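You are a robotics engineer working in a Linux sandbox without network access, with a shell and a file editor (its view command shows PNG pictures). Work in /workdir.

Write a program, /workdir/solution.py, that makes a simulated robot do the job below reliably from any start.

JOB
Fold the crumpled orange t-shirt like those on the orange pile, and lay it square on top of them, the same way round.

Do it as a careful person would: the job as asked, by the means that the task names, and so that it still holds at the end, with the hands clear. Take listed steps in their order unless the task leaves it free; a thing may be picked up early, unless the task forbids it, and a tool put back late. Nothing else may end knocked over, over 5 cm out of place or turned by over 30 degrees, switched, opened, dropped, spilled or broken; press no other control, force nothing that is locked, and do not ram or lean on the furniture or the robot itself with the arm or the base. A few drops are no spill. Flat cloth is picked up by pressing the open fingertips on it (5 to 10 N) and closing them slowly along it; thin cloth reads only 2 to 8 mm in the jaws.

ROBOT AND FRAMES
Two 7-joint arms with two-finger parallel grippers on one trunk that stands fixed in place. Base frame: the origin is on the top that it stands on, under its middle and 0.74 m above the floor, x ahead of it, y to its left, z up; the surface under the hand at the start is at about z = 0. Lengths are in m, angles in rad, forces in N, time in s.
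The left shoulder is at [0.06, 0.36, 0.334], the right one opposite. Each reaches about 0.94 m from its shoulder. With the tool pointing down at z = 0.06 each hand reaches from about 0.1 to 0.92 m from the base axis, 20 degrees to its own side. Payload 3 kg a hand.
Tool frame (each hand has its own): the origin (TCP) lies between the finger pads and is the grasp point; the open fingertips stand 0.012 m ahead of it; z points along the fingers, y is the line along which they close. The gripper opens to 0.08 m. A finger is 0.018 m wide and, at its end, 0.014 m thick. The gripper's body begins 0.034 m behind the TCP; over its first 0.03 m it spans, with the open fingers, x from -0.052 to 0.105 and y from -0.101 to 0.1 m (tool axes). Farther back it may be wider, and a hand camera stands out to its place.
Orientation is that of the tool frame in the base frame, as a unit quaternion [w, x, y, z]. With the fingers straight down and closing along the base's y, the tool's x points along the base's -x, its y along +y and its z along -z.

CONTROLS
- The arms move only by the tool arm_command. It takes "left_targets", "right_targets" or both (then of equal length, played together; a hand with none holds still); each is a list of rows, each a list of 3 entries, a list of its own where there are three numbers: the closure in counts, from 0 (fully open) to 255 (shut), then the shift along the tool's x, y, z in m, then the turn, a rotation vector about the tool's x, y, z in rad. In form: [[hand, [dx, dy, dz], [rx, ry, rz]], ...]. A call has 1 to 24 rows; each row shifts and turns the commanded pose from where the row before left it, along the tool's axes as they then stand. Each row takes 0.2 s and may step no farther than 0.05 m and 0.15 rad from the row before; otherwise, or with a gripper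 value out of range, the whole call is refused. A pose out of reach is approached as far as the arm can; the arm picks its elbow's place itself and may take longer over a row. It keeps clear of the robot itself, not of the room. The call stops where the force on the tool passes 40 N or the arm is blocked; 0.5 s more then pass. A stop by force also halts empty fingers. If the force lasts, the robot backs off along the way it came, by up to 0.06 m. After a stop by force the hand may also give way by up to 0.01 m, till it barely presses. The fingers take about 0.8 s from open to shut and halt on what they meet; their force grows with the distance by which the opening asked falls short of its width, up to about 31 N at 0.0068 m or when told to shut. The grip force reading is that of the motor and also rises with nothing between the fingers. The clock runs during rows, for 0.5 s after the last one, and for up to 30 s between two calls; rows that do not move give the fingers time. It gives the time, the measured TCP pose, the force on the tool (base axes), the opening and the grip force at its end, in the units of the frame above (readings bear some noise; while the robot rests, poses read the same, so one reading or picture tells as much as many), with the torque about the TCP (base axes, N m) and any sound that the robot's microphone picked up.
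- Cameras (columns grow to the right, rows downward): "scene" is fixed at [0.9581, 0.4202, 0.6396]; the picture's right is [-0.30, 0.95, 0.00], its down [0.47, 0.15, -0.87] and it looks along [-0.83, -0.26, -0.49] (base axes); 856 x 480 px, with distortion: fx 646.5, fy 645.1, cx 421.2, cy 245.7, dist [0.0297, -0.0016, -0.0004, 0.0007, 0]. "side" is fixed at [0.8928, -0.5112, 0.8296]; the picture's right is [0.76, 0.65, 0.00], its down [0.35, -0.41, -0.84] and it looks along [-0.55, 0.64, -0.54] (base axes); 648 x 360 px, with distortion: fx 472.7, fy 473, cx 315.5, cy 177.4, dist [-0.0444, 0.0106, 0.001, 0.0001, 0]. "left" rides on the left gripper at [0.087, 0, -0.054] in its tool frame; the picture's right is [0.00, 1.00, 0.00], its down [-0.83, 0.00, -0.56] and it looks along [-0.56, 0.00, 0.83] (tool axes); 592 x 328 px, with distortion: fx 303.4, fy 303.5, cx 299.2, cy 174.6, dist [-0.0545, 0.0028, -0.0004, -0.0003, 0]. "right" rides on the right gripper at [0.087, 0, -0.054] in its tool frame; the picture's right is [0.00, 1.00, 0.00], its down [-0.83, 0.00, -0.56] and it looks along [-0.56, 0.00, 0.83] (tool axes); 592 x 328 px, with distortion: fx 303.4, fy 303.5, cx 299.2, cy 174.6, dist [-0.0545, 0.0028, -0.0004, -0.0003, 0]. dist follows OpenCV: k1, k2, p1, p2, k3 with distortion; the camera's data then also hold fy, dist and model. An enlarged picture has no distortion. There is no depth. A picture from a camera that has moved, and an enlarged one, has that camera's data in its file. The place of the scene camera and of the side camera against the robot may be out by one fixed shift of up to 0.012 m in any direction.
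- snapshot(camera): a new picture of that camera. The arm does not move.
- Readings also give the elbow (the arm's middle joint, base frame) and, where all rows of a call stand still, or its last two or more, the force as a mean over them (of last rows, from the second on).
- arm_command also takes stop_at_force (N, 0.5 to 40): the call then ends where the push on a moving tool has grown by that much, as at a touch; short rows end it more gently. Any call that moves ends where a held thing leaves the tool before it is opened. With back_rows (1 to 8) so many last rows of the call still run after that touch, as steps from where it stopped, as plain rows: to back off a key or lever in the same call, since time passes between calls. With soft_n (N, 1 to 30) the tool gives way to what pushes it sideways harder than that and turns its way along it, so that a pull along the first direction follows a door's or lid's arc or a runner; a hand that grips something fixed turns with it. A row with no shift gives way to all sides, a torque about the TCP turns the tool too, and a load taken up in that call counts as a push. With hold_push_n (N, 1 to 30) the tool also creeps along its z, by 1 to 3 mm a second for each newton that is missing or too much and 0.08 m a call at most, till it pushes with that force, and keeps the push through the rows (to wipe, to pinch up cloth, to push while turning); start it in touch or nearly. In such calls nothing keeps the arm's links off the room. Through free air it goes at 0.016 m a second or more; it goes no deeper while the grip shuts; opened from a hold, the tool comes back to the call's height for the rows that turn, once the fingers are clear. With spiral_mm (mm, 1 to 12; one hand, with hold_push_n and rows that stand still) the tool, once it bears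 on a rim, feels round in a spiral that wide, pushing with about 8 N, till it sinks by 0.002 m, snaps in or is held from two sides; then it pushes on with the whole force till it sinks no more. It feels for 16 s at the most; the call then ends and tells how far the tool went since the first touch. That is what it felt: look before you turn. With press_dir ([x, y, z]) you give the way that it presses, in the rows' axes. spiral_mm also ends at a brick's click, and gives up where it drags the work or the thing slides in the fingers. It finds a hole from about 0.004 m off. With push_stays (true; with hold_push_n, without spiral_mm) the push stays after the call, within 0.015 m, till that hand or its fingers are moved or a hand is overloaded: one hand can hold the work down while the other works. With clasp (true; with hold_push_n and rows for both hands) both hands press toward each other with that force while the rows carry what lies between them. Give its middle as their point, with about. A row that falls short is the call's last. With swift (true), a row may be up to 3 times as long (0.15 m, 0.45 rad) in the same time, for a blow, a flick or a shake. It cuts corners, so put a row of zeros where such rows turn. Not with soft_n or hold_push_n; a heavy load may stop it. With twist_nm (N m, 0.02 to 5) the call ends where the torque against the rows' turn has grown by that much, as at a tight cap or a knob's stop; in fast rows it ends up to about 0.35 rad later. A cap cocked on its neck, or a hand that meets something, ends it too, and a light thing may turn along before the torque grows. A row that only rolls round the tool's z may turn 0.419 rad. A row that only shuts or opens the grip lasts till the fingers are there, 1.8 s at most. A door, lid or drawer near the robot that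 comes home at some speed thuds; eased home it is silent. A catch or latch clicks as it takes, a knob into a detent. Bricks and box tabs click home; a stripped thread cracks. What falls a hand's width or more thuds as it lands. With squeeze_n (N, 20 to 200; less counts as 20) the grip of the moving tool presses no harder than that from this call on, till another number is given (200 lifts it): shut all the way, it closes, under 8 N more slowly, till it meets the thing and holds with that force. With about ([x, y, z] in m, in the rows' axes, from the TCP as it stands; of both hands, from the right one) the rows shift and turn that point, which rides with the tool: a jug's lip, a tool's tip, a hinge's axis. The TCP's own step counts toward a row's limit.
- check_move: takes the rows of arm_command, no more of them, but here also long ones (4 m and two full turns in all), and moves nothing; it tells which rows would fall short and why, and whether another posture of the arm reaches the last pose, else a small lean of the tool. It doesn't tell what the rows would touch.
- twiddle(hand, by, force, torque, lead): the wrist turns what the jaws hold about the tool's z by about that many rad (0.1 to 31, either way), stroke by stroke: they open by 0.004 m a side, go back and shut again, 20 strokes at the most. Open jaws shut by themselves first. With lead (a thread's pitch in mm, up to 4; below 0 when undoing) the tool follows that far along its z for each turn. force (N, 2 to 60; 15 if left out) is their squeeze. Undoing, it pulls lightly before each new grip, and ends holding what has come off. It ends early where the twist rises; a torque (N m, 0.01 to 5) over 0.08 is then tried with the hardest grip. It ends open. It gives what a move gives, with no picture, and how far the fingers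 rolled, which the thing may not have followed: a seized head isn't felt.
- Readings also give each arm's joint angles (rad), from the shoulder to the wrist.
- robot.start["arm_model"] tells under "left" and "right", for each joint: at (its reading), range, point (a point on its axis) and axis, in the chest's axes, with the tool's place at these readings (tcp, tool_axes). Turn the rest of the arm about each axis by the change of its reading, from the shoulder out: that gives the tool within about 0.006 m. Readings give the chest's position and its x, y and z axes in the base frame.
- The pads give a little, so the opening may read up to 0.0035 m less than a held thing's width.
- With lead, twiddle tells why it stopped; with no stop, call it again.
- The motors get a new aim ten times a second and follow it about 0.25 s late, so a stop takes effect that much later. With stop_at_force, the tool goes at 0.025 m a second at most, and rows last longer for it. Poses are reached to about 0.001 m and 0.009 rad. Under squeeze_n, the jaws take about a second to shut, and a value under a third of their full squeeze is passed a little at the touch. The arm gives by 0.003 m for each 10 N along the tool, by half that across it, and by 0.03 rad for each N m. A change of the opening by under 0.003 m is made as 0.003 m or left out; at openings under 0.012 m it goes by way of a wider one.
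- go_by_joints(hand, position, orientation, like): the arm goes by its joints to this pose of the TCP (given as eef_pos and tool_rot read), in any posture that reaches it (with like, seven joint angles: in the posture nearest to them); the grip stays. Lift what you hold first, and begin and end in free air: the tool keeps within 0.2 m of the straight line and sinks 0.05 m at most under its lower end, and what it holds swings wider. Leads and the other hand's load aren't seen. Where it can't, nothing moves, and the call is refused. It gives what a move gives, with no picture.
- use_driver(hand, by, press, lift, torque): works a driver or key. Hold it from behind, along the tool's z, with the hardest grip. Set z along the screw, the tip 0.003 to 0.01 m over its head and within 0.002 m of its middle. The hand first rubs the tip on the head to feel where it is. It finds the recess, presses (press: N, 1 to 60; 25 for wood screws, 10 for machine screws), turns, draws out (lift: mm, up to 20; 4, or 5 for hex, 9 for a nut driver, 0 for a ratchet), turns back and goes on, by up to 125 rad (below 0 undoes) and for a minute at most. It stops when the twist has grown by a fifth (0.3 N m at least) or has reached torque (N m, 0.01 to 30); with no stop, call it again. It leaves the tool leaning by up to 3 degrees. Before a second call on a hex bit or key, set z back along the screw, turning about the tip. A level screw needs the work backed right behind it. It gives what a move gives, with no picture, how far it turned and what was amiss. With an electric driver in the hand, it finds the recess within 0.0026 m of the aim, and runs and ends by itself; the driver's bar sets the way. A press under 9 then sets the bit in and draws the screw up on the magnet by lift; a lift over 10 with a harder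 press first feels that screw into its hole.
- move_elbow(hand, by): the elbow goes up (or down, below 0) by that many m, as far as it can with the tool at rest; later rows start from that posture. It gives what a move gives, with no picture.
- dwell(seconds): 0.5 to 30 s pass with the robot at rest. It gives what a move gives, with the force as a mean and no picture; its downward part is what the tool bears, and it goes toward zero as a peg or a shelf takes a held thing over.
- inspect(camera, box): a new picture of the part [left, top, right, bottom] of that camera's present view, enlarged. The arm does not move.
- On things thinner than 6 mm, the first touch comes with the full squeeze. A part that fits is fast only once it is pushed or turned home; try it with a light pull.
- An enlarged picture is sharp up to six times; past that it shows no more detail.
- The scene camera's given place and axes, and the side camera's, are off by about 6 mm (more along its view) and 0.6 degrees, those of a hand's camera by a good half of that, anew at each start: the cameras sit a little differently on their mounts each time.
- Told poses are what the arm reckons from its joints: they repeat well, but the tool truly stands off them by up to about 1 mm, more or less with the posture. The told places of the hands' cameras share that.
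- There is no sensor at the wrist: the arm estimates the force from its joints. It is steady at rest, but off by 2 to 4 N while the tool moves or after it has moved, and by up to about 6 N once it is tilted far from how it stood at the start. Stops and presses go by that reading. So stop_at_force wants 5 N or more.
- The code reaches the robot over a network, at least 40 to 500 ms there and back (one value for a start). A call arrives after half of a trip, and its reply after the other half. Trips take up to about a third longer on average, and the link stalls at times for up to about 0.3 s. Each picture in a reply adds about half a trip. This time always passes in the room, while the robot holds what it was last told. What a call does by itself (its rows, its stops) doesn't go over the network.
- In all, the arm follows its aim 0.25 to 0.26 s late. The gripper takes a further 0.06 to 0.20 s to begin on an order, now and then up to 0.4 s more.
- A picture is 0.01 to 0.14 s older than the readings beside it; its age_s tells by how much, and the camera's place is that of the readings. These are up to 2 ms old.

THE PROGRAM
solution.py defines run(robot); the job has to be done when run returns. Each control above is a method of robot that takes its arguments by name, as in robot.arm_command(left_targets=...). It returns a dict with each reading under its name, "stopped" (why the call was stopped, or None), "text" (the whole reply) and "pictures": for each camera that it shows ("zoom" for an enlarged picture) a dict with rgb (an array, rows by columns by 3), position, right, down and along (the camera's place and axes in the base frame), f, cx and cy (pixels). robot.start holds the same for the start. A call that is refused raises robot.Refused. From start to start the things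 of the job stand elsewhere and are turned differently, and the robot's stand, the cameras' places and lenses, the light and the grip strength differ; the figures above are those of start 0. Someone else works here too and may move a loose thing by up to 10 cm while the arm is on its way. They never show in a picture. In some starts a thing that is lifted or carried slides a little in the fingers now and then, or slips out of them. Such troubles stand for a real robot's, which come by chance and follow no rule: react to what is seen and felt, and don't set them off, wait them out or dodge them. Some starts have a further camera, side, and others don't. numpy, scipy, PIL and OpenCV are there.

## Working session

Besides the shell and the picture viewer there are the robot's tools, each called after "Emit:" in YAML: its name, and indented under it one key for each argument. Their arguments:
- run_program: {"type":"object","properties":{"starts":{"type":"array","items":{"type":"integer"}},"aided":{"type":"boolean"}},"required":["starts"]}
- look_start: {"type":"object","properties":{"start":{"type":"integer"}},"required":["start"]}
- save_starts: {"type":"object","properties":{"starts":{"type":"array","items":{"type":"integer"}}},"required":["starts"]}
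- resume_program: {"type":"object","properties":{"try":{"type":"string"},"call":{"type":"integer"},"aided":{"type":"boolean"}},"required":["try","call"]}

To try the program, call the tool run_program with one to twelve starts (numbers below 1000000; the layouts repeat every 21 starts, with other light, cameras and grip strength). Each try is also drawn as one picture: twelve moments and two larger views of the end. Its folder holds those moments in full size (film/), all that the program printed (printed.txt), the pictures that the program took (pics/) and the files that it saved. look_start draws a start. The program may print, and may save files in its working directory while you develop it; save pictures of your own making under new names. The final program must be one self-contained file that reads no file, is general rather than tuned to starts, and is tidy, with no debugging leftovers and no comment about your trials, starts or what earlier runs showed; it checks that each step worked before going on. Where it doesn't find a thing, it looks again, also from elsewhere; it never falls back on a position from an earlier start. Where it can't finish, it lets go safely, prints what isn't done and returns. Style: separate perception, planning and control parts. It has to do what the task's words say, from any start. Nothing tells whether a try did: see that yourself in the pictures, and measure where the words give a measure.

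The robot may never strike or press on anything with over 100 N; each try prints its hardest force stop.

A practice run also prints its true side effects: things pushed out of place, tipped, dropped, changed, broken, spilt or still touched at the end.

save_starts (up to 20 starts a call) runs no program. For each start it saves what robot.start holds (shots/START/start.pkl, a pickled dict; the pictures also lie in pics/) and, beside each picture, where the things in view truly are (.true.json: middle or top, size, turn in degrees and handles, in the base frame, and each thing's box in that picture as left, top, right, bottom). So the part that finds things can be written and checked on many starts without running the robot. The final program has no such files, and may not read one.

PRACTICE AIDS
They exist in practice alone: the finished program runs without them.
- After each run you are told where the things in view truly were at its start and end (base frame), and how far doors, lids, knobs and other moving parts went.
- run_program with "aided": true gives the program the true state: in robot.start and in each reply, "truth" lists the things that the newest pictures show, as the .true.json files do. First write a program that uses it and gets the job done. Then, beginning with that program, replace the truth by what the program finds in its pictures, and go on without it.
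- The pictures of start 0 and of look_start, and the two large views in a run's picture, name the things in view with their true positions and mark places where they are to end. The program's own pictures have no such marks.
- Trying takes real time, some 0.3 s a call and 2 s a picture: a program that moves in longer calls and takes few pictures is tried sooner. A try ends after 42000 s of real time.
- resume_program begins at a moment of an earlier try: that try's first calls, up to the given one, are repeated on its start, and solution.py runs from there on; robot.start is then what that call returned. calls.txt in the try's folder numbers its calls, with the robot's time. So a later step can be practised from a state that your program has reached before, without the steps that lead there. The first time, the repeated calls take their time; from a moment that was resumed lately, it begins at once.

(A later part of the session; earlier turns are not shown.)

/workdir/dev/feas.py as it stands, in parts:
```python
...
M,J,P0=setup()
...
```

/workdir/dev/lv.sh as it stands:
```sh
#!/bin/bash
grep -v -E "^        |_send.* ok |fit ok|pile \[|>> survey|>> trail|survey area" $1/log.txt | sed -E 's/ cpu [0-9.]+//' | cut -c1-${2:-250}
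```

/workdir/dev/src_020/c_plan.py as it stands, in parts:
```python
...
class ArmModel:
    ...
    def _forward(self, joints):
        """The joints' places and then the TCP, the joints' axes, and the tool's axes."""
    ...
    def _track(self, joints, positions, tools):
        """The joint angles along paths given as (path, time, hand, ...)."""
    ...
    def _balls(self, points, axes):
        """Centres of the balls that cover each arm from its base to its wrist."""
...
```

```bash
cd /workdir; grep -n "SHORT\|>>\|Trying" runs/020_start32/log.txt | cut -c1-200 | tail -40; tail -30 runs/020_start32/calls.txt | cut -c1-260
```

```text
1:>> survey t=0.0
9:>> untangle t=1.9
11:>> trail t=1.9
30:>> trail t=22.4
74:>> survey t=69.9
78:>> lay_again t=78.1
106:>> survey t=105.5
110:>> lay_again t=108.5
138:>> survey t=137.0
142:>> lay_again t=137.0
153:   _send 10 rows t=160.8 real=3278 SHORT None {}
158:   _send 12 rows t=163.4 real=3345 SHORT None {}
163:   _send 10 rows t=164.6 real=3373 SHORT None {}
168:   _send 9 rows t=165.9 real=3405 SHORT None {}
177:>> survey t=169.2
185:>> untangle t=175.0
187:>> trail t=175.0
206:>> trail t=199.6
233:   _send 3 rows t=228.8 real=4531 SHORT stopped in row 3 (right hand): the force on the tool changed by as much as was asked; the  {'stop_at_force': 5}
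246:>> survey t=237.4
250:>> lay_again t=242.5
278:>> survey t=271.2
282:>> lay_again t=273.9
59 199.6 s arm_command
60 203.5 s arm_command
61 206.2 s arm_command
62 209.2 s arm_command
63 213.1 s arm_command
64 213.5 s snapshot
65 218.4 s arm_command
66 220.7 s arm_command
67 224.1 s arm_command
68 228.8 s arm_command
69 232.8 s arm_command
70 237.4 s arm_command
71 242.5 s go_by_joints
72 242.9 s snapshot
73 243.5 s snapshot
74 251.6 s arm_command
75 258.3 s arm_command
76 261.8 s arm_command
77 263.5 s arm_command
78 268.1 s arm_command
79 271.2 s arm_command
80 273.9 s go_by_joints
81 274.2 s snapshot
82 274.8 s snapshot
83 281.1 s arm_command
84 287.9 s arm_command
85 290.4 s arm_command
86 292.1 s arm_command
87 296.7 s arm_command
88 301.2 s arm_command
```

```bash
cd /workdir; sed -n 137,186p runs/020_start32/log.txt | cut -c1-330; sed -n 278,312p src/c_plan.py
```

```text
        [{'top_z': 0.036, 'own_corners': [[0.653, 0.115, 0.003], [0.641, -0.117, 0.024], [0.277, -0.197, 0.016], [0.433, 0.113, 0.001]], 'neck': [0.23, -0.001, 0.005]}] cpu 0.0
>> survey t=137.0
   pile [0.316, 0.332] -0.0 [0.228, 0.2] print [0.384, 0.327]
   survey area 0.76 cpu 1.1
   __init__ area 0.76 open 1 misfit 4.8 uneven 37 left -1 teal 0.0000 lie [0.68, -0.03, 1.55, 0.0, 1.0, 0.03, 0.0, 0.0] [('h', 1, [0.662, 0.132], 0.6), ('h', -1, [0.654, -0.142], 3.7), ('s', 1, [0.346, 0.15], 14.7), ('s', -1, [0.28, -0.232], 4.8)] cpu 0.6
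>> lay_again t=137.0
   spread {'left': [0.65, 0.114], 'right': [0.635, -0.131]} 0.312 [[0.42, 0.17], [0.42, -0.33]] cpu 0.0
   fit ok cost 6.9 worst [0.1, 0.0, 0.3, 0.0, 0.0, 0.2, 0.0, 0.1] at leg 10.0 cpu 6.8
   _send 9 rows t=150.3 real=3031 ok {}
        l p=[0.65, 0.116, 0.017] F=[0.1, 0.2, 0.9] w=0.0499 q=[0.1, 0.8, 0.3, 1.8, -0.4, 0.6, -1.1]
        r p=[0.635, -0.132, 0.019] F=[-1.6, -0.7, 2.6] w=0.0499 q=[0.4, 0.7, 0.0, 1.9, -0.0, 0.5, 0.9]
        [{'top_z': 0.036, 'own_corners': [[0.653, 0.115, 0.003], [0.64, -0.115, 0.022], [0.277, -0.197, 0.016], [0.433, 0.113, 0.001]], 'neck': [0.23, -0.001, 0.005]}] cpu 0.0
   _send 5 rows t=157.1 real=3183 ok {'hold_push_n': 7}
        l p=[0.65, 0.115, 0.014] F=[0.2, 0.0, 6.1] w=0.0047 q=[0.1, 0.8, 0.3, 1.8, -0.4, 0.6, -1.1]
        r p=[0.636, -0.132, 0.015] F=[-1.4, -1.2, 7.2] w=0.0039 q=[0.4, 0.7, 0.0, 1.9, -0.0, 0.5, 0.9]
        [{'top_z': 0.044, 'own_corners': [[0.65, 0.115, 0.006], [0.644, -0.126, 0.025], [0.291, -0.192, 0.017], [0.453, 0.114, 0.001]], 'neck': [0.248, 0.005, 0.004]}] cpu 0.1
   _send 10 rows t=160.8 real=3278 SHORT None {}
        l p=[0.346, 0.109, 0.444] F=[0.3, -0.2, -1.2] w=0.0044 q=[0.2, -0.6, 0.5, 2.3, 0.1, 1.5, 0.9]
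        r p=[0.559, 0.067, 0.466] F=[-0.9, -1.8, -3.2] w=0.0039 q=[-0.0, 0.4, 0.9, 1.4, -0.3, 1.4, 0.8]
        [{'top_z': 0.489, 'own_corners': [[0.345, 0.11, 0.436], [0.561, 0.075, 0.476], [0.536, 0.069, 0.104], [0.327, 0.175, 0.13]], 'neck': [0.467, 0.045, 0.031]}] cpu 0.1
   fit ok cost 0.0 worst [0.0, 0.0, 0.0, 0.0, 0.0, 0.0, 0.0, 0.0] at leg 1.2 cpu 0.1
   _send 12 rows t=163.4 real=3345 SHORT None {}
        l p=[0.326, 0.014, 0.457] F=[0.0, 0.8, -1.1] w=0.0044 q=[0.9, -0.4, 0.0, 2.1, -0.1, 1.4, 1.2]
        r p=[0.533, -0.054, 0.466] F=[-2.2, -1.0, -0.7] w=0.0039 q=[-0.3, 0.0, 0.9, 1.7, 0.0, 1.4, 0.5]
        [{'top_z': 0.49, 'own_corners': [[0.326, 0.014, 0.449], [0.537, -0.045, 0.475], [0.509, -0.126, 0.113], [0.27, 0.005, 0.138]], 'neck': [0.394, -0.093, 0.042]}] cpu 0.1
   fit ok cost 0.0 worst [0.0, 0.0, 0.0, 0.0, 0.0, 0.0, 0.0, 0.0] at leg 1.2 cpu 0.1
   _send 10 rows t=164.6 real=3373 SHORT None {}
        l p=[0.323, -0.008, 0.461] F=[-0.2, 0.3, -0.8] w=0.0044 q=[0.9, -0.3, 0.0, 2.1, -0.0, 1.4, 1.2]
        r p=[0.529, -0.08, 0.466] F=[0.0, 1.1, -1.6] w=0.0039 q=[-0.4, -0.1, 0.9, 1.8, 0.1, 1.4, 0.4]
        [{'top_z': 0.49, 'own_corners': [[0.322, -0.008, 0.453], [0.533, -0.072, 0.476], [0.518, -0.11, 0.107], [0.259, 0.001, 0.144]], 'neck': [0.403, -0.095, 0.041]}] cpu 0.0
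   fit ok cost 0.0 worst [0.0, 0.0, 0.0, 0.0, 0.0, 0.0, 0.0, 0.0] at leg 1.0 cpu 0.0
   _send 9 rows t=165.9 real=3405 SHORT None {}
        l p=[0.322, -0.013, 0.462] F=[-1.2, 1.1, -1.4] w=0.0044 q=[0.9, -0.3, 0.0, 2.1, -0.0, 1.4, 1.3]
        r p=[0.523, -0.109, 0.466] F=[-1.2, 0.6, -2.5] w=0.0039 q=[-0.4, -0.2, 0.8, 1.8, 0.1, 1.4, 0.3]
        [{'top_z': 0.49, 'own_corners': [[0.321, -0.013, 0.454], [0.526, -0.1, 0.476], [0.507, -0.15, 0.109], [0.28, 0.021, 0.143]], 'neck': [0.394, -0.097, 0.041]}] cpu 0.0
   fit ok cost 0.0 worst [0.0, 0.0, 0.0, 0.0, 0.0, 0.0, 0.0, 0.0] at leg 1.0 cpu 0.2
   _send 9 rows t=169.2 real=3486 ok {}
        l p=[0.318, -0.026, 0.071] F=[0.4, 0.4, -0.3] w=0.0044 q=[0.8, 0.3, 0.2, 2.5, -0.1, 0.3, 1.4]
        r p=[0.522, -0.121, 0.07] F=[0.0, 0.0, 0.0] w=0.0039 q=[-0.2, 0.5, 0.6, 2.3, -0.6, 0.5, 0.8]
        [{'top_z': 0.095, 'own_corners': [[0.318, -0.027, 0.063], [0.528, -0.111, 0.08], [0.521, -0.152, 0.001], [0.286, 0.011, 0.001]], 'neck': [0.42, -0.071, 0.002]}] cpu 0.1
>> survey t=169.2
   fit ok cost 0.1 worst [0.0, 0.0, 0.0, 0.0, 0.0, 0.0, 0.0, 0.0] at leg 4.3 cpu 0.1
   _send 9 rows t=172.4 real=3553 ok {}
        l p=[0.362, 0.201, 0.639] F=[-1.0, -1.2, -0.6] w=0.0798 q=[0.6, -0.3, -0.2, 1.6, 0.1, 2.2, 0.5]
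        r p=[0.363, -0.2, 0.64] F=[-0.4, 1.0, -2.0] w=0.0798 q=[-0.4, -0.4, 0.5, 1.5, 0.3, 2.3, 0.2]
        [{'top_z': 0.068, 'own_corners': [[0.313, 0.035, 0.021], [0.566, -0.042, 0.017], [0.521, -0.152, 0.001], [0.286, 0.011, 0.001]], 'neck': [0.42, -0.071, 0.002]}] cpu 0.0
   pile [0.316, 0.331] -0.0 [0.228, 0.198] print [0.384, 0.326]
   survey area 0.29 cpu 1.2
>> untangle t=175.0
   fit ok cost 5.7 worst [0.0, 0.0, 0.0, 0.0, 0.0, 0.0, 0.0, 0.3] at leg 0.5 cpu 0.4
            for hand, index in enumerate(row):
                if isinstance(self.keys[index], Detour):
                    corners[:, leg, hand] += (corners[:, leg - 1, hand] + corners[:, leg + 1, hand]) / 2
        return corners

    def _troubles(self, poses):
        corners, leg = self._corners(poses), np.ceil(self.times - 1e-9).astype(int)
        share = (leg - self.times)[:, None, None]
        paths = corners[:, leg] * (1 - share) + corners[:, leg - 1] * share
        return np.maximum(self.model.troubles(self.joints, paths, self.pile) - self.allowance, 0)

    def _residuals(self, unknowns):
        bends, poses = self._poses(unknowns.reshape(-1, unknowns.shape[-1]))
        bends[..., 3] = wrapped(2 * bends[..., 3]) / 2
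        bends[..., 4:] = turned(bends[..., 4:], -poses[..., 3])
        values = np.hstack([bends[:, self.free] / self.slack[self.free], self._troubles(poses).reshape(len(poses), -1)])
        return values.reshape(unknowns.shape[:-1] + (-1,))

    def fit(self):
        """Sets the poses of the route's legs. Gives the route, or None if the arms can't follow it."""
        probe = np.tile([0.002] * 3 + [0.01] * 3, (len(self.keys), 1))[self.free]
        starts = self.starts[np.argsort((self._residuals(self.starts) ** 2).sum(-1))]
        results = []
        for start in starts[:3]:
            bends, cost = minimise(self._residuals, start[None], probe, rounds=14)
            results.append((cost[0], self._poses(bends)[1]))
            if cost[0] < 6:
                break
        self.route.cost, poses = min(results, key=lambda result: result[0])
        for leg, corner in zip(self.route.legs, self._corners(poses)[0, 1:]):
            leg.poses = {side: pose for side, pose in zip(SIDES, corner) if side in leg.keys}
        return self.route if self._troubles(poses).max() < 2.5 else None


@dataclass
```

```bash
cd /workdir; ls dev; ls runs/020_start32/film runs/020_start32/pics | head -70; head -c 600 runs/020_start32/printed.txt
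```

```text
build.sh
clean.py
cloth.py
cur.py
debug.py
e1.py
e2.py
e3.py
e4.py
ed.py
f1.py
f2.py
feas.py
geo.py
h2.py
heaps
jit.py
k1.py
k10.py
k11.py
k2.py
k3.py
k4.py
k5.py
k6.py
k7.py
k8.py
k9.py
kin.py
lay2.py
lib0.py
looks.pkl
lv.sh
mock.py
mockstrip.py
mont.py
ov.py
pilecheck.py
pk.py
probe8.py
probe9.py
runlocal.py
sheet.py
solution_009.py
solution_015.py
solution_020.py
src_015
src_020
src_old
study.py
t.py
t2.py
t3.py
t4.py
tops.py
tp.py
x.py
x1.py
x2.py
x3.py
xm.py
xm2.py
runs/020_start32/film:
00_0s.png
01_22s.png
02_40s.png
03_59s.png
04_78s.png
05_102s.png
06_117s.png
07_150s.png
08_188s.png
09_229s.png
10_258s.png
11_301s.png

runs/020_start32/pics:
000_left.json
000_left.png
000_right.json
000_right.png
000_scene.json
000_scene.png
000_side.json
000_side.png
002_left.json
002_left.png
003_right.json
003_right.png
010_left.json
010_left.png
019_left.json
019_left.png
035_left.json
035_left.png
036_right.json
036_right.png
048_left.json
048_left.png
049_right.json
049_right.png
059_left.json
059_left.png
060_right.json
060_right.png
073_left.json
073_left.png
074_right.json
074_right.png
080_left.json
080_left.png
088_left.json
088_left.png
098_left.json
098_left.png
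099_right.json
099_right.png
109_left.json
109_left.png
110_right.json
110_right.png
Trying again: a hand fell short
Trying again: a hand fell short
Trying again: a hand fell short
Trying again: a hand fell short
stopped early
```

```bash
cd /workdir; cat dev/f2.py | head -60; cat dev/build.sh; cat dev/ed.py; ls shots | head -30
```

```text
exec(open('/workdir/dev/feas.py').read())
rs=np.random.RandomState(int(sys.argv[3]) if len(sys.argv)>3 else 0)
def planner(px,py,a=0.):
    pile=Box(np.array([px,py]),a,np.array([.235,.205]))
    c=TABLE_CELLS; return Planner(pile,Region((c[...,0]<px+.37)&(c[...,1]>py-1.05)&(c[...,1]<py+.14)))
for px,py in eval(sys.argv[1]):
  for rep in range(int(sys.argv[2])):
    P=planner(px+rs.uniform(-.008,.008),py+rs.uniform(-.008,.008),rs.uniform(-.02,.05)); shoulder=M.shoulders[1]
    far = P.shortfall(shoulder, Planner.GRIP_OUT) > 0
    middle, up, spots = np.array([.44, -.03])+rs.uniform(-.04,.04,2), -direction(rs.uniform(-.3,.3)), {}
    for side in SIDES:
        inward, stretched = turned(up, SIGN[side] * np.pi / 2), far and side == 'right'
        spots[side] = Spot(middle - (.072 + .012 * stretched) * inward, inward, 0.003, OPEN, (0.4 if stretched else 0.2) * inward)
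    short = P.shortfall(shoulder, 1.03 * np.linalg.norm(spots['right'].point - middle))
    for late,more in ((0,0),(.01,0),(0,.006),(.02,0)):
        if fit(P.onto_pile(spots,middle,late,short+more),P,f'{px} {py} late {late} short {short+more:.3f}',len(sys.argv)>4): break
#!/bin/bash
# build.sh [clean]
cd /workdir; cat src/[a-e]_*.py > dev/clean.py; cat dev/clean.py dev/debug.py > dev/cur.py
A,B,C,D,E=['/workdir/src/'+n for n in('a_head.py','b_percept.py','c_plan.py','d_control.py','e_job.py')]
def sub(p,a,b):
    s=open(p).read(); assert s.count(a)==1,(p,a,s.count(a)); open(p,'w').write(s.replace(a,b))
def cut(p,a,z,b):
    s=open(p).read(); assert s.count(a)==1,(p,a,s.count(a)); i=s.index(a); j=s.index(z,i) if z else len(s); open(p,'w').write(s[:i]+b+s[j:])
0
1
10
100
101
102
103
104
105
106
107
108
109
11
110
111
112
113
114
115
116
117
118
119
12
13
14
15
16
17
```

View /workdir/runs/020_start32/film.png

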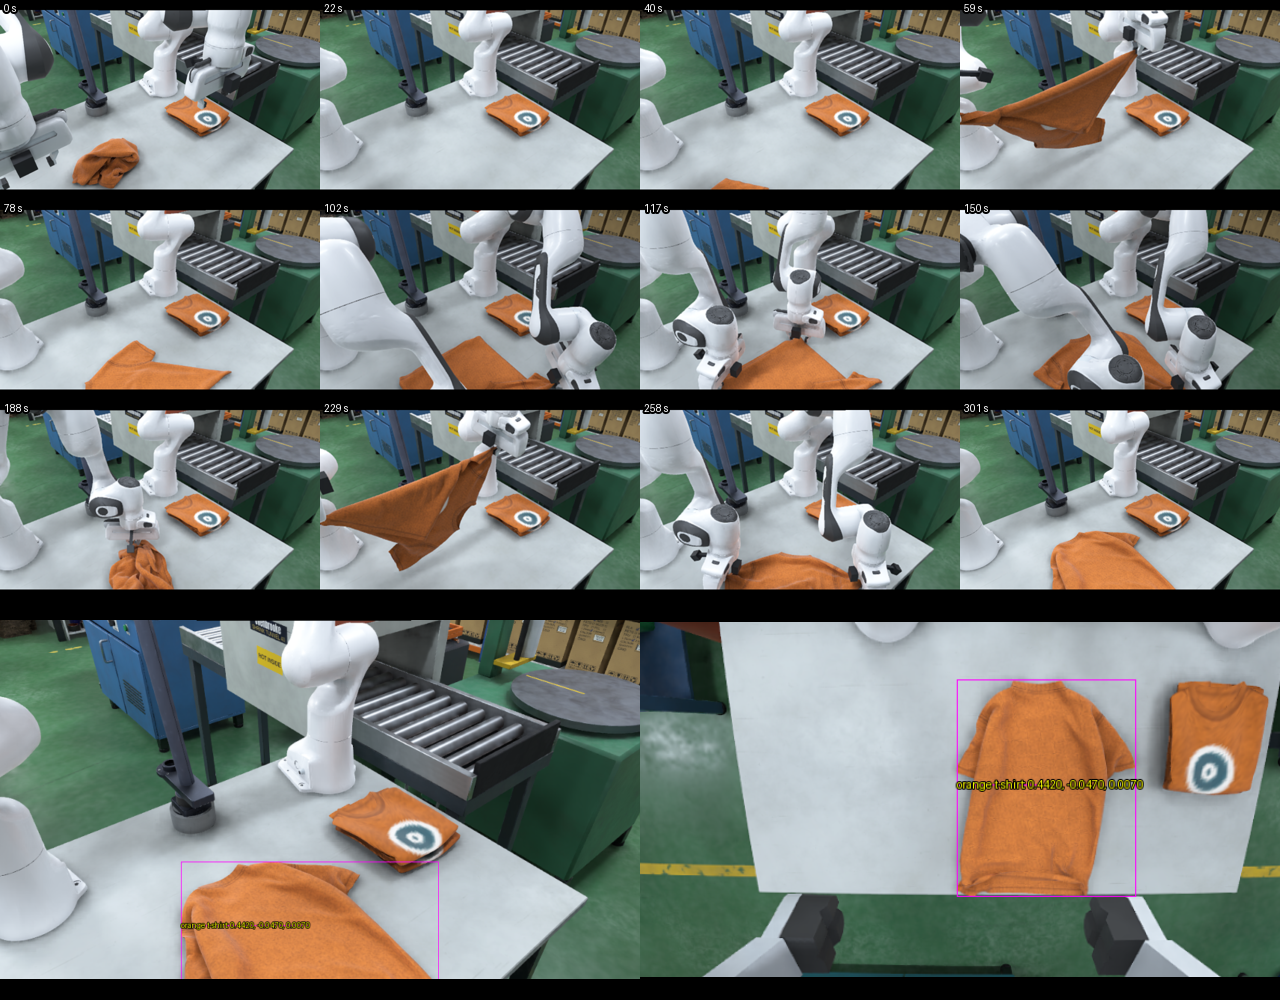

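```bash
cd /workdir; cat dev/feas.py; cat > dev/g1.py <<'EOF'
exec(open('/workdir/dev/feas.py').read())
cases=[([0.2,-0.6,0.5,2.3,0.1,1.5,0.9],[-0.0,0.4,0.9,1.4,-0.3,1.4,0.8],[.346,.109,.444],[.559,.067,.466]),
([0.9,-0.4,0.0,2.1,-0.1,1.4,1.2],[-0.3,0.0,0.9,1.7,0.0,1.4,0.5],[.326,.014,.457],[.533,-.054,.466]),
([0.9,-0.3,0.0,2.1,-0.0,1.4,1.2],[-0.4,-0.1,0.9,1.8,0.1,1.4,0.4],[.323,-.008,.461],[.529,-.08,.466]),
([0.9,-0.3,0.0,2.1,-0.0,1.4,1.3],[-0.4,-0.2,0.8,1.8,0.1,1.4,0.3],[.322,-.013,.462],[.523,-.109,.466])]
np.set_printoptions(precision=3,suppress=True,linewidth=200)
for ql,qr,pl,pr in cases:
    q=np.array([ql,qr]); pts,ax,T=M._forward(q)
    q=M._track(q,np.array([[[pl,pr]]]),T[None,None])[0,0]
    pts,ax,T=M._forward(q)
    print('tcp',pts[:,-1],'elbow',pts[:,3],'wrist',pts[:,5]); print(' toolx',T[:,:,0],'toolz',T[:,:,2])
    hand=pts[:,-1][:,None]+M.HAND_BALLS[:,:3]@T.swapaxes(-1,-2); arm=M._balls(pts,ax)
    whole=np.concatenate([arm,hand],-2); r=np.append(M.ARM_RADII,M.HAND_BALLS[:,3])
    d=np.linalg.norm(whole[0][:,None]-whole[1][None],axis=-1)-r[:,None]-r[None]
    o=np.argsort(d.ravel())[:4]; print(' gaps',[(int(i//len(r)),int(i%len(r)),round(float(d.ravel()[i]),3)) for i in o])
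    dm=np.linalg.norm(whole[0][:,None]-M.MAST_BALLS[None],axis=-1)-r[:,None]-.04; print(' mast',dm.min(), 'stretch', np.linalg.norm(pts[:,5]-pts[:,0],axis=1))
EOF
python3 dev/g1.py
```

```text
import sys,time; sys.path.insert(0,'/workdir/dev')
import mock,kin
exec(''.join(open(f'/workdir/src/{f}.py').read() for f in('a_head','b_percept','c_plan')))
SI=mock.SIDES
def setup():
    q={}
    for k,key in Planner.look_keys().items():
        p=key.wanted; q[k]=kin.ik(k,p[:3],attitude(p[3],p[4:]))[0]
    start={'arm_model':{k:mock.arm_model(k,q[k]) for k in SI},'chest position':[0,0,.334],'chest axes':np.eye(3).tolist()}
    return ArmModel(start),np.array([mock.reading(k,q[k]) for k in SI]),[Planner.look_keys()[k].wanted for k in SI]
M,J,P0=setup()
def planner(px,py):
    pile=Box(np.array([px,py]),0.0,np.array([.235,.205]))
    c=TABLE_CELLS; return Planner(pile,Region((c[...,0]<px+.37)&(c[...,1]>py-1.05)&(c[...,1]<py+.14)))
_t=RouteFitter._troubles
def _tt(s,p):
    s.last=_t(s,p); return s.last
RouteFitter._troubles=_tt
def fit(route,pl,label='',show=False):
    t=time.time(); f=RouteFitter(M,route,P0,J,pl.pile); ok=f.fit(); tr=f.last[0]
    print(label,'ok  ' if ok else 'NONE','cost %.1f'%route.cost,tr.max(0).round(1).tolist(),'leg %.1f/%d'%(f.times[tr.max(1).argmax()],len(route.legs)),'cpu %.1f'%(time.time()-t),flush=True)
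    if show:
        for l in route.legs: print('   ',l.stage,{k[0]:v.round(2).tolist() for k,v in l.poses.items()})
    return ok
LAY=[(.37,.38),(.37,.48),(.37,.58),(.32,.38),(.32,.33),(.32,.48),(.32,.53),(.27,.53)]
tcp [[0.346 0.109 0.444]
 [0.559 0.067 0.466]] elbow [[-0.049  0.34   0.641]
 [ 0.225 -0.298  0.609]] wrist [[ 0.271  0.113  0.656]
 [ 0.493 -0.016  0.664]]
 toolx [[-0.954 -0.294 -0.068]
 [-0.995 -0.082 -0.054]] toolz [[ 0.006  0.207 -0.978]
 [ 0.048  0.076 -0.996]]
 gaps [(14, 13, 0.028), (15, 13, 0.037), (17, 22, 0.049), (23, 22, 0.059)]
 mast 0.19459165115178548 stretch [0.457 0.644]
tcp [[ 0.326  0.014  0.457]
 [ 0.533 -0.054  0.466]] elbow [[ 0.026  0.4    0.656]
 [ 0.118 -0.312  0.652]] wrist [[ 0.255  0.081  0.66 ]
 [ 0.451 -0.105  0.669]]
 toolx [[-0.954 -0.28  -0.107]
 [-0.994 -0.099 -0.036]] toolz [[ 0.103  0.028 -0.994]
 [ 0.034  0.023 -0.999]]
 gaps [(17, 22, 0.046), (15, 13, 0.048), (14, 13, 0.054), (16, 13, 0.068)]
 mast 0.21366891435271643 stretch [0.471 0.575]
tcp [[ 0.323 -0.008  0.461]
 [ 0.529 -0.08   0.466]] elbow [[ 0.048  0.371  0.66 ]
 [ 0.106 -0.31   0.653]] wrist [[ 0.279  0.054  0.673]
 [ 0.452 -0.124  0.673]]
 toolx [[-0.955 -0.296  0.021]
 [-0.997 -0.081  0.004]] toolz [[-0.036  0.046 -0.998]
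 [-0.006  0.02  -1.   ]]
 gaps [(14, 13, 0.027), (15, 13, 0.028), (17, 22, 0.037), (15, 11, 0.05)]
 mast 0.22314449542522194 stretch [0.506 0.569]
tcp [[ 0.322 -0.013  0.462]
 [ 0.523 -0.109  0.466]] elbow [[ 0.05   0.368  0.66 ]
 [ 0.063 -0.297  0.654]] wrist [[ 0.278  0.049  0.674]
 [ 0.422 -0.14   0.665]]
 toolx [[-0.921 -0.39   0.016]
 [-0.992 -0.083 -0.092]] toolz [[-0.036  0.046 -0.998]
 [ 0.093 -0.009 -0.996]]
 gaps [(15, 13, 0.014), (14, 13, 0.018), (17, 22, 0.028), (16, 13, 0.041)]
 mast 0.2212544538370891 stretch [0.51  0.538]
```

```bash
cd /workdir; cat dev/ov.py; dev/lv.sh runs/020_start21 210; python3 dev/ov.py pics/o.png "(.14,.76,-.38,.32)" runs/020_start21
```

```text
import sys; sys.path.insert(0,'/workdir/dev')
from tp import *
def ov(pics,box,res=0.0015,label=''):
    A,B=geo.ortho(pics[0],*box,res=res,z=.008),geo.ortho(pics[1],*box,res=res,z=.008); w=int((box[3]-0.0)/res); im=np.ascontiguousarray(np.hstack([A[:,:w],B[:,w:]]))
    im=np.clip(im*1.25,0,255).astype(np.uint8)
    for x in np.arange(.1,.8,.1):
        for y in np.arange(-.4,.8,.1): cv2.circle(im,(int((box[3]-y)/res),int((box[1]-x)/res)),1,(0,255,255),-1)
    cv2.putText(im,label,(4,14),0,0.5,(255,255,255),1); return im
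if __name__=='__main__':
    ims=[]; box=eval(sys.argv[2])
    for a in sys.argv[3:]:
        d,_,sel=a.partition(':'); L=list(looks(d))
        for n,p in eval('L[%s]'%sel.replace('_',':')) if sel else L: ims.append(ov(p,box,label=f'{d.split("start")[-1][-3:]}/{n}'))
    sheet(ims,sys.argv[1],n=min(4,len(ims)) if len(ims)!=6 else 3)
>> untangle t=3.8
   trail length 0.505 tail [0.381, -0.114]
   trail length 0.541 tail [0.534, -0.093]
   spread {'left': [0.534, -0.093]} 0.55 [[0.26, 0.0], [0.61, 0.0]]
   stretch short by 0.000
   __init__ area 0.64 open 0 misfit 1.9 uneven 6 left -1 teal 0.0016 lie [0.5, -0.15, 5.44, 0.9, 0.12, 0.01, 0.01, 0.06] [('h', 1, [0.616, -0.29], 0.1), ('h', -1, [0.312, 0.0], 20.2), ('s', 1, [0.298, -0.134], 
>> lay_again t=72.8
   spread {'left': [0.598, 0.266], 'right': [0.316, -0.121]} 0.47 [[0.26, 0.0], [0.66, 0.0]]
   stretch short by 0.000
   __init__ area 0.70 open 0 misfit 5.2 uneven 3 left -1 teal 0.0000 lie [0.32, -0.0, 4.67, 1.61, 0.34, 0.03, -0.0, -0.01] [('h', 1, [0.306, -0.174], 0.0), ('h', -1, [0.33, 0.162], 0.6), ('s', 1, [0.668, -0.26]
>> lay_again t=94.2
   spread {'left': [0.345, 0.145], 'right': [0.321, -0.158]} 0.312 [[0.16, 0.0], [0.66, 0.0]]
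   stretch short by 0.000
   __init__ area 0.82 open 1 misfit 1.3 uneven 12 left 1 teal 0.0036 lie [0.7, 0.0, 1.57, 0.0, 1.0, 0.03, 0.0, 0.0] [('h', 1, [0.668, 0.18], 1.0), ('h', -1, [0.66, -0.16], 2.8), ('s', 1, [0.33, 0.256], 0.9), ('
>> tuck_sides t=122.2
>> tuck t=122.2
   tuck middle [0.235, -0.013] up [-1.0, -0.031]
>> tuck t=144.8
   tuck middle [0.235, -0.02] up [-1.0, -0.031]
   __init__ area 0.54 open 0 misfit 5.2 uneven 24 left -1 teal 0.0032 lie [0.52, -0.11, -0.04, 1.7, 0.21, 0.03, -0.09, 0.13] [('h', 1, [0.656, -0.13], 1.6), ('h', -1, [0.34, -0.098], 33.5), ('s', 1, [0.71, 0.03
>> lay_again t=170.1
>> untangle t=170.1
   trail length 0.389 tail [0.373, -0.232]
   trail length 0.478 tail [0.516, -0.151]
   spread {'left': [0.516, -0.151]} 0.55 [[0.26, 0.0], [0.61, 0.0]]
   stretch short by 0.000
   __init__ area 0.65 open 0 misfit 1.9 uneven 12 left -1 teal 0.0033 lie [0.52, -0.15, 5.38, 0.9, 0.11, 0.02, 0.0, -0.01] [('h', 1, [0.626, -0.284], 0.3), ('h', -1, [0.328, 0.008], 22.3), ('s', 1, [0.314, -0.1
>> lay_again t=246.1
   spread {'left': [0.621, 0.255], 'right': [0.331, -0.132]} 0.47 [[0.26, 0.0], [0.66, 0.0]]
   stretch short by 0.000
   __init__ area 0.65 open 0 misfit 3.4 uneven -1 left -1 teal 0.0000 lie [0.34, -0.01, 4.72, 1.56, 0.31, 0.05, -0.01, -0.01] [('h', 1, [0.35, -0.188], 0.4), ('h', -1, [0.342, 0.148], 3.3), ('s', 1, [0.664, -0.
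>> lay_again t=270.6
   spread {'left': [0.358, 0.133], 'right': [0.361, -0.169]} 0.312 [[0.16, 0.0], [0.66, 0.0]]
   stretch short by 0.000
```

View /workdir/pics/o.png

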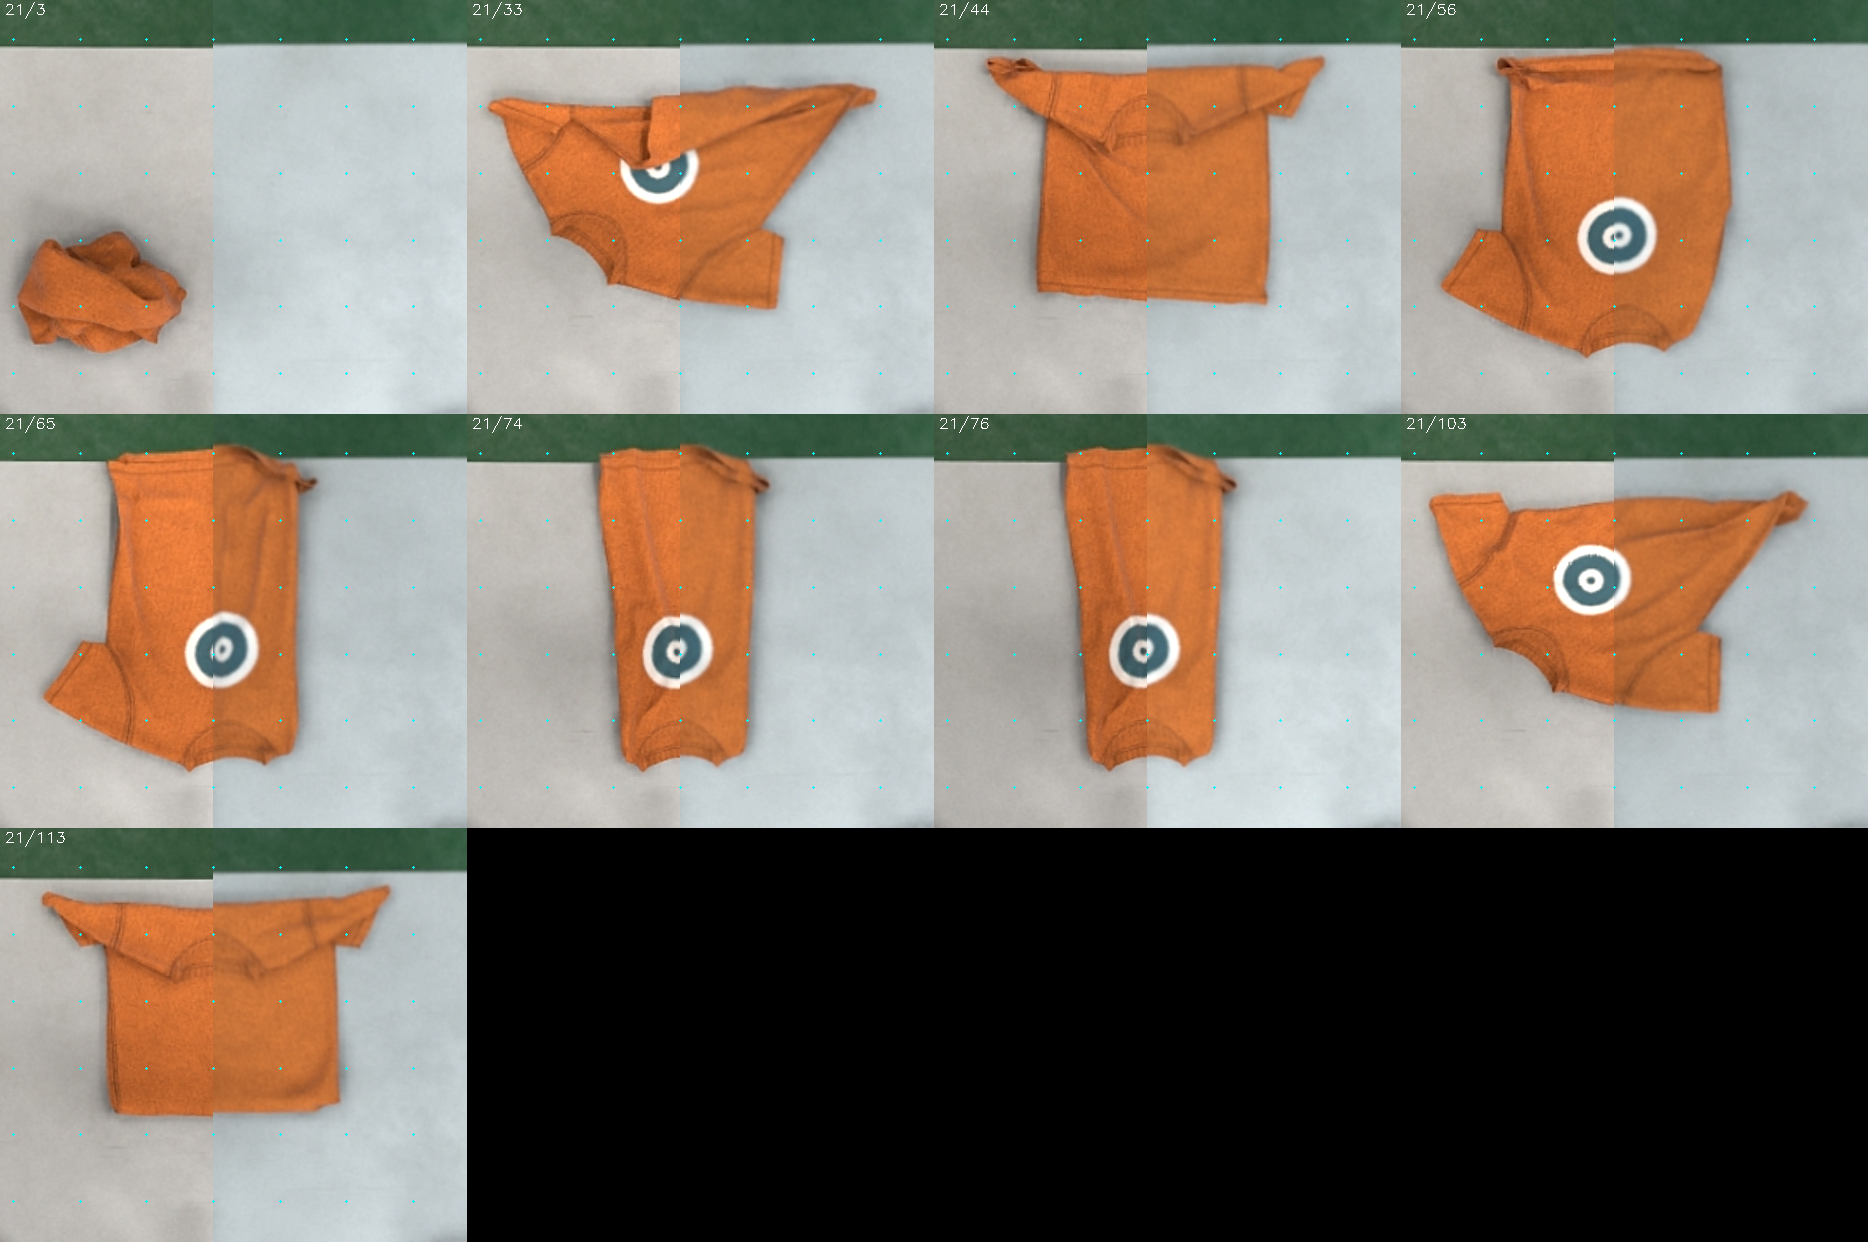

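```bash
cd /workdir; python3 dev/ov.py pics/o.png "(.14,.76,-.38,.32)" runs/020_start22:1_9 runs/020_start24:1_; python3 -c "
import cv2; im=cv2.imread('/workdir/pics/o.png'); print(im.shape); cv2.imwrite('/workdir/pics/o.png',cv2.resize(im,None,fx=.8,fy=.8,interpolation=cv2.INTER_AREA))"; dev/lv.sh runs/020_start22 120 | grep -v tuck
```

```text
(1242, 1868, 3)
>> untangle t=1.9
   trail length 0.447 tail [0.389, -0.17]
   trail length 0.416 tail [0.399, -0.201]
   trail length 0.479 tail [0.448, -0.139]
   spread {'left': [0.448, -0.139]} 0.55 [[0.26, 0.0], [0.61, 0.0]]
   _send 4 rows t=72.6 real=1963 SHORT stopped in row 4 (right hand): the force on the tool changed by as much as was as
   stretch short by 0.034
   __init__ area 0.58 open 0 misfit 2.1 uneven 6 left 1 teal 0.0000 lie [0.5, 0.1, 4.05, 2.23, 0.12, 0.04, -0.01, -0.06]
>> lay_again t=79.2
   spread {'left': [0.34, 0.087], 'right': [0.612, -0.3]} 0.47 [[0.27, 0.0], [0.66, 0.0]]
   stretch short by 0.000
   __init__ area 0.67 open 0 misfit 3.3 uneven 1 left -1 teal 0.0000 lie [0.33, 0.02, 4.69, 1.59, 0.32, 0.04, 0.01, 0.05
>> lay_again t=109.3
   spread {'left': [0.357, 0.178], 'right': [0.358, -0.125]} 0.312 [[0.19, 0.0], [0.69, 0.0]]
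   stretch short by 0.000
   __init__ area 0.72 open 1 misfit 7.5 uneven 36 left -1 teal 0.0000 lie [0.73, -0.01, 1.58, 0.0, 1.0, 0.03, 0.0, 0.0] 
>> lay_again t=135.4
   spread {'left': [0.69, 0.147], 'right': [0.683, -0.151]} 0.312 [[0.42, 0.24], [0.42, -0.26]]
   stretch short by 0.000
   __init__ area 0.83 open 1 misfit 1.2 uneven 14 left 1 teal 0.0035 lie [0.43, -0.33, 6.28, 0.0, 1.0, 0.03, 0.0, 0.0] [
>> lay_again t=164.1
   spread {'left': [0.562, -0.281], 'right': [0.273, -0.293]} 0.312 [[0.19, 0.0], [0.69, 0.0]]
   stretch short by 0.000
   __init__ area 0.81 open 1 misfit 1.5 uneven 9 left 1 teal 0.0035 lie [0.73, 0.01, 1.54, 0.0, 1.0, 0.03, 0.0, 0.0] [('
>> place t=253.8
   onto_pile {'left': [0.503, 0.075], 'right': [0.5, -0.069]} [0.0, 0.0]
   TOP edges out (near, right, far, left) [0.006, 0.01, 0.01, 0.012] print [0.005, 0.012] 0.003552
   check None
```

View /workdir/pics/o.png

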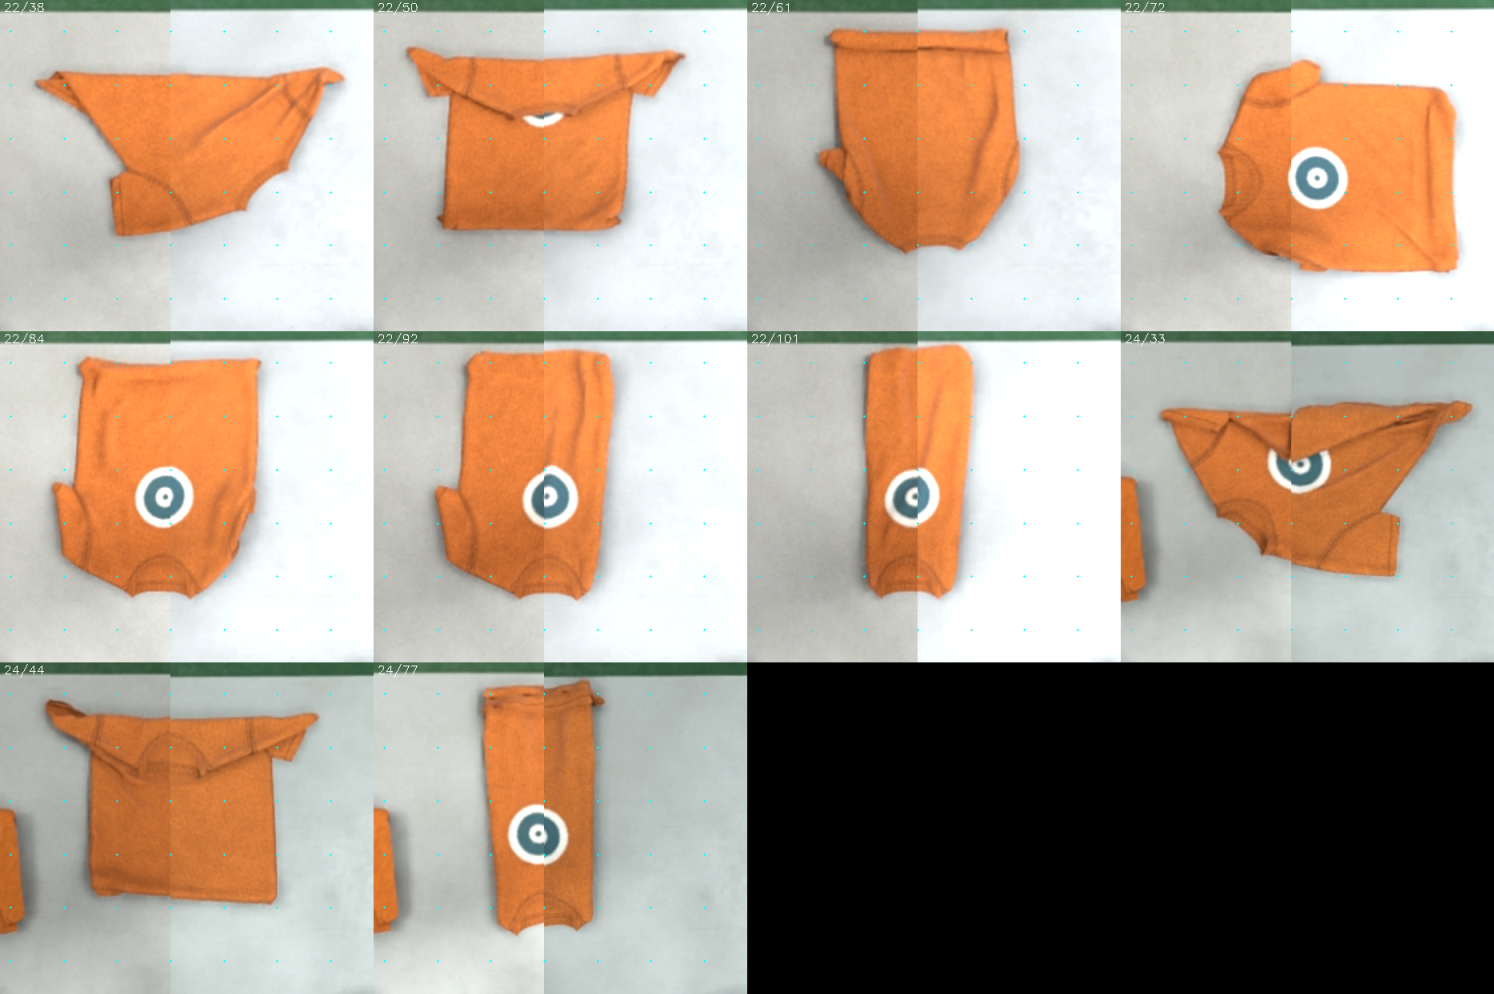

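```bash
cd /workdir; dev/lv.sh runs/020_start23 140; dev/lv.sh runs/020_start41 140 | head -24; cat dev/tp.py; ls runs/020_start23/pics | grep png | tr '\n' ' '
```

```text
>> untangle t=3.6
   trail length 0.427 tail [0.398, -0.15]
   trail length 0.342 tail [0.519, -0.269]
   trail length 0.440 tail [0.494, -0.147]
   trail length 0.430 tail [0.391, -0.147]
   spread {'left': [0.391, -0.147]} 0.55 [[0.26, 0.0], [0.61, 0.0]]
   _send 4 rows t=84.0 real=2228 SHORT stopped in row 4 (right hand): the force on the tool changed by as much as was asked; the  {'stop_at_
   stretch short by 0.098
>> untangle t=94.0
   trail length 0.339 tail [0.41, -0.236]
   trail length 0.462 tail [0.368, -0.118]
   spread {'left': [0.368, -0.118]} 0.55 [[0.26, 0.0], [0.61, 0.0]]
   _send 4 rows t=140.9 real=3415 SHORT stopped in row 4 (right hand): the force on the tool changed by as much as was asked; the  {'stop_at
   stretch short by 0.031
>> untangle t=147.4
   trail length 0.490 tail [0.475, -0.089]
   trail length 0.453 tail [0.369, -0.128]
   trail length 0.412 tail [0.473, -0.17]
   trail length 0.396 tail [0.467, -0.186]
   trail length 0.445 tail [0.455, -0.131]
   spread {'left': [0.455, -0.131]} 0.55 [[0.26, 0.0], [0.61, 0.0]]
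   _send 4 rows t=245.8 real=5406 SHORT stopped in row 4 (left hand): the force on the tool changed by as much as was asked; the c {'stop_at
   stretch short by 0.063
>> untangle t=4.5
   trail length 0.449 tail [0.388, -0.169]
   trail length 0.372 tail [0.41, -0.245]
   trail length 0.286 tail [0.383, -0.338]
   trail length 0.415 tail [0.348, -0.213]
   trail length 0.393 tail [0.344, -0.237]
   spread {'left': [0.344, -0.237]} 0.55 [[0.26, 0.0], [0.61, 0.0]]
   _send 5 rows t=117.9 real=3046 SHORT stopped in row 4 (left hand): the force on the tool changed by as much as was asked; the c {'stop_at
   stretch short by 0.109
   __init__ area 0.48 open 0 misfit 3.5 uneven 6 left 1 teal 0.0000 lie [0.44, -0.11, 5.12, 1.18, 0.2, 0.07, 0.05, -0.12] [('h', 1, [0.498, 
>> lay_again t=127.7
>> untangle t=127.7
   trail length 0.463 tail [0.322, -0.17]
   trail length 0.548 tail [0.452, -0.071]
   spread {'left': [0.452, -0.071]} 0.55 [[0.26, 0.0], [0.61, 0.0]]
   stretch short by 0.000
   __init__ area 0.65 open 0 misfit 2.5 uneven 5 left 1 teal 0.0000 lie [0.5, 0.15, 3.97, 2.31, 0.11, 0.01, 0.0, 0.06] [('h', 1, [0.306, 0.0
>> lay_again t=195.3
   spread {'left': [0.304, 0.114], 'right': [0.609, -0.273]} 0.47 [[0.21, 0.0], [0.61, 0.0]]
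   stretch short by 0.000
   __init__ area 0.72 open 0 misfit 4.5 uneven -2 left -1 teal 0.0000 lie [0.26, 0.01, 4.72, 1.58, 0.34, 0.03, 0.01, 0.01] [('h', 1, [0.262,
>> lay_again t=219.7
   spread {'left': [0.272, 0.166], 'right': [0.275, -0.146]} 0.312 [[0.11, 0.0], [0.61, 0.0]]
   _send 5 rows t=231.0 real=4836 SHORT stopped in row 5 (left hand): the force on the tool passed its limit at 49 N (the readings {'hold_pu
import sys,glob,os,re,time; sys.path.insert(0,'/workdir/dev')
import geo
exec(open('/workdir/src/a_head.py').read()+open('/workdir/src/b_percept.py').read())
def load(f):
    c=geo.load(f); return {k:(np.array(v) if isinstance(v,list) else v) for k,v in c.items()}
BOX=(0.06,0.76,-0.45,0.45)
def px(p,box=BOX): return (int((box[3]-p[1])/0.002),int((box[1]-p[0])/0.002))
def draw(pics,S=None,pile=None,box=BOX,label=''):
    A,B=geo.ortho(pics[0],*box,res=0.002,z=.005),geo.ortho(pics[1],*box,res=0.002,z=.005); w=A.shape[1]//2; im=np.ascontiguousarray(np.hstack([A[:,:w],B[:,w:]]))
    if pile is not None: cv2.polylines(im,[np.array([px(pile.point(a*pile.size[0]/2,b*pile.size[1]/2),box) for a,b in((1,1),(1,-1),(-1,-1),(-1,1))])],True,(0,255,255),1)
    if S is not None:
        cv2.polylines(im,[np.array([px(p,box) for p in creased(S.lie,SHIRT.samples(300))])],True,(0,0,255),1)
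        for name in('hem','sleeve'):
            for sg in(1,-1):
                c=S.corner(name,sg); col=(0,255,0) if c.doubt<5 else (255,0,0); cv2.circle(im,px(c.point,box),4,col,1); cv2.putText(im,name[0]+('?' if not S.left else 'L' if sg==S.left else 'R'),px(c.point-c.inward*.03,box),0,.45,col,1)
        label+=' mis %.1f un %.0f loss %.0f A %.2f'%(S.misfit*1e3,S.unevenness()*1e3,S.lie[5]*1e3,S.region.area/SHIRT.area)
    cv2.putText(im,label,(4,14),0,0.45,(255,255,255),1); return im
def sheet(ims,f,n=4):
    ims=ims+[ims[0]*0]*(-len(ims)%n); cv2.imwrite(f,np.vstack([np.hstack(ims[i:i+n]) for i in range(0,len(ims),n)])[:,:,::-1])
def looks(d):
    for f in sorted(glob.glob(d+'/pics/*_left.png')):
        n=int(os.path.basename(f)[:3]); g=f'{d}/pics/{n+1:03d}_right.png'
        if n and os.path.exists(g):
            p=[load(f),load(g)]
            if min(c['position'][2] for c in p)>0.5: yield n,p
if __name__=='__main__':
    ims=[]
    for d in sys.argv[2:]:
        pile=None
        for n,pics in looks(d):
            t=time.time(); v=View(pics); r=find_pile(v); pile=r[0] if r else pile; t1=time.time()
            sh=find_shirt(v,pile or Box(np.array([.35,.6]),0,np.array([.25,.25]))); t2=time.time(); S=Shirt(*sh) if sh else None
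            print(d[-8:],n,r and (r[0].centre.round(3),round(np.degrees(r[0].angle),1),r[0].size.round(3)),'%.2f %.2f %.2f'%(t1-t,t2-t1,time.time()-t2))
            if sh and sh[0].area>.035 or not sh: ims.append(draw(pics,S,pile,label=f'{d.split("start")[-1][-3:]}/{n}'))
    sheet(ims,sys.argv[1])
000_left.png 000_right.png 000_scene.png 000_side.png 003_left.png 004_right.png 011_left.png 020_left.png 029_left.png 038_left.png 049_left.png 050_right.png 057_left.png 065_left.png 074_left.png 075_right.png 082_left.png 089_left.png 097_left.png 104_left.png 111_left.png 
```

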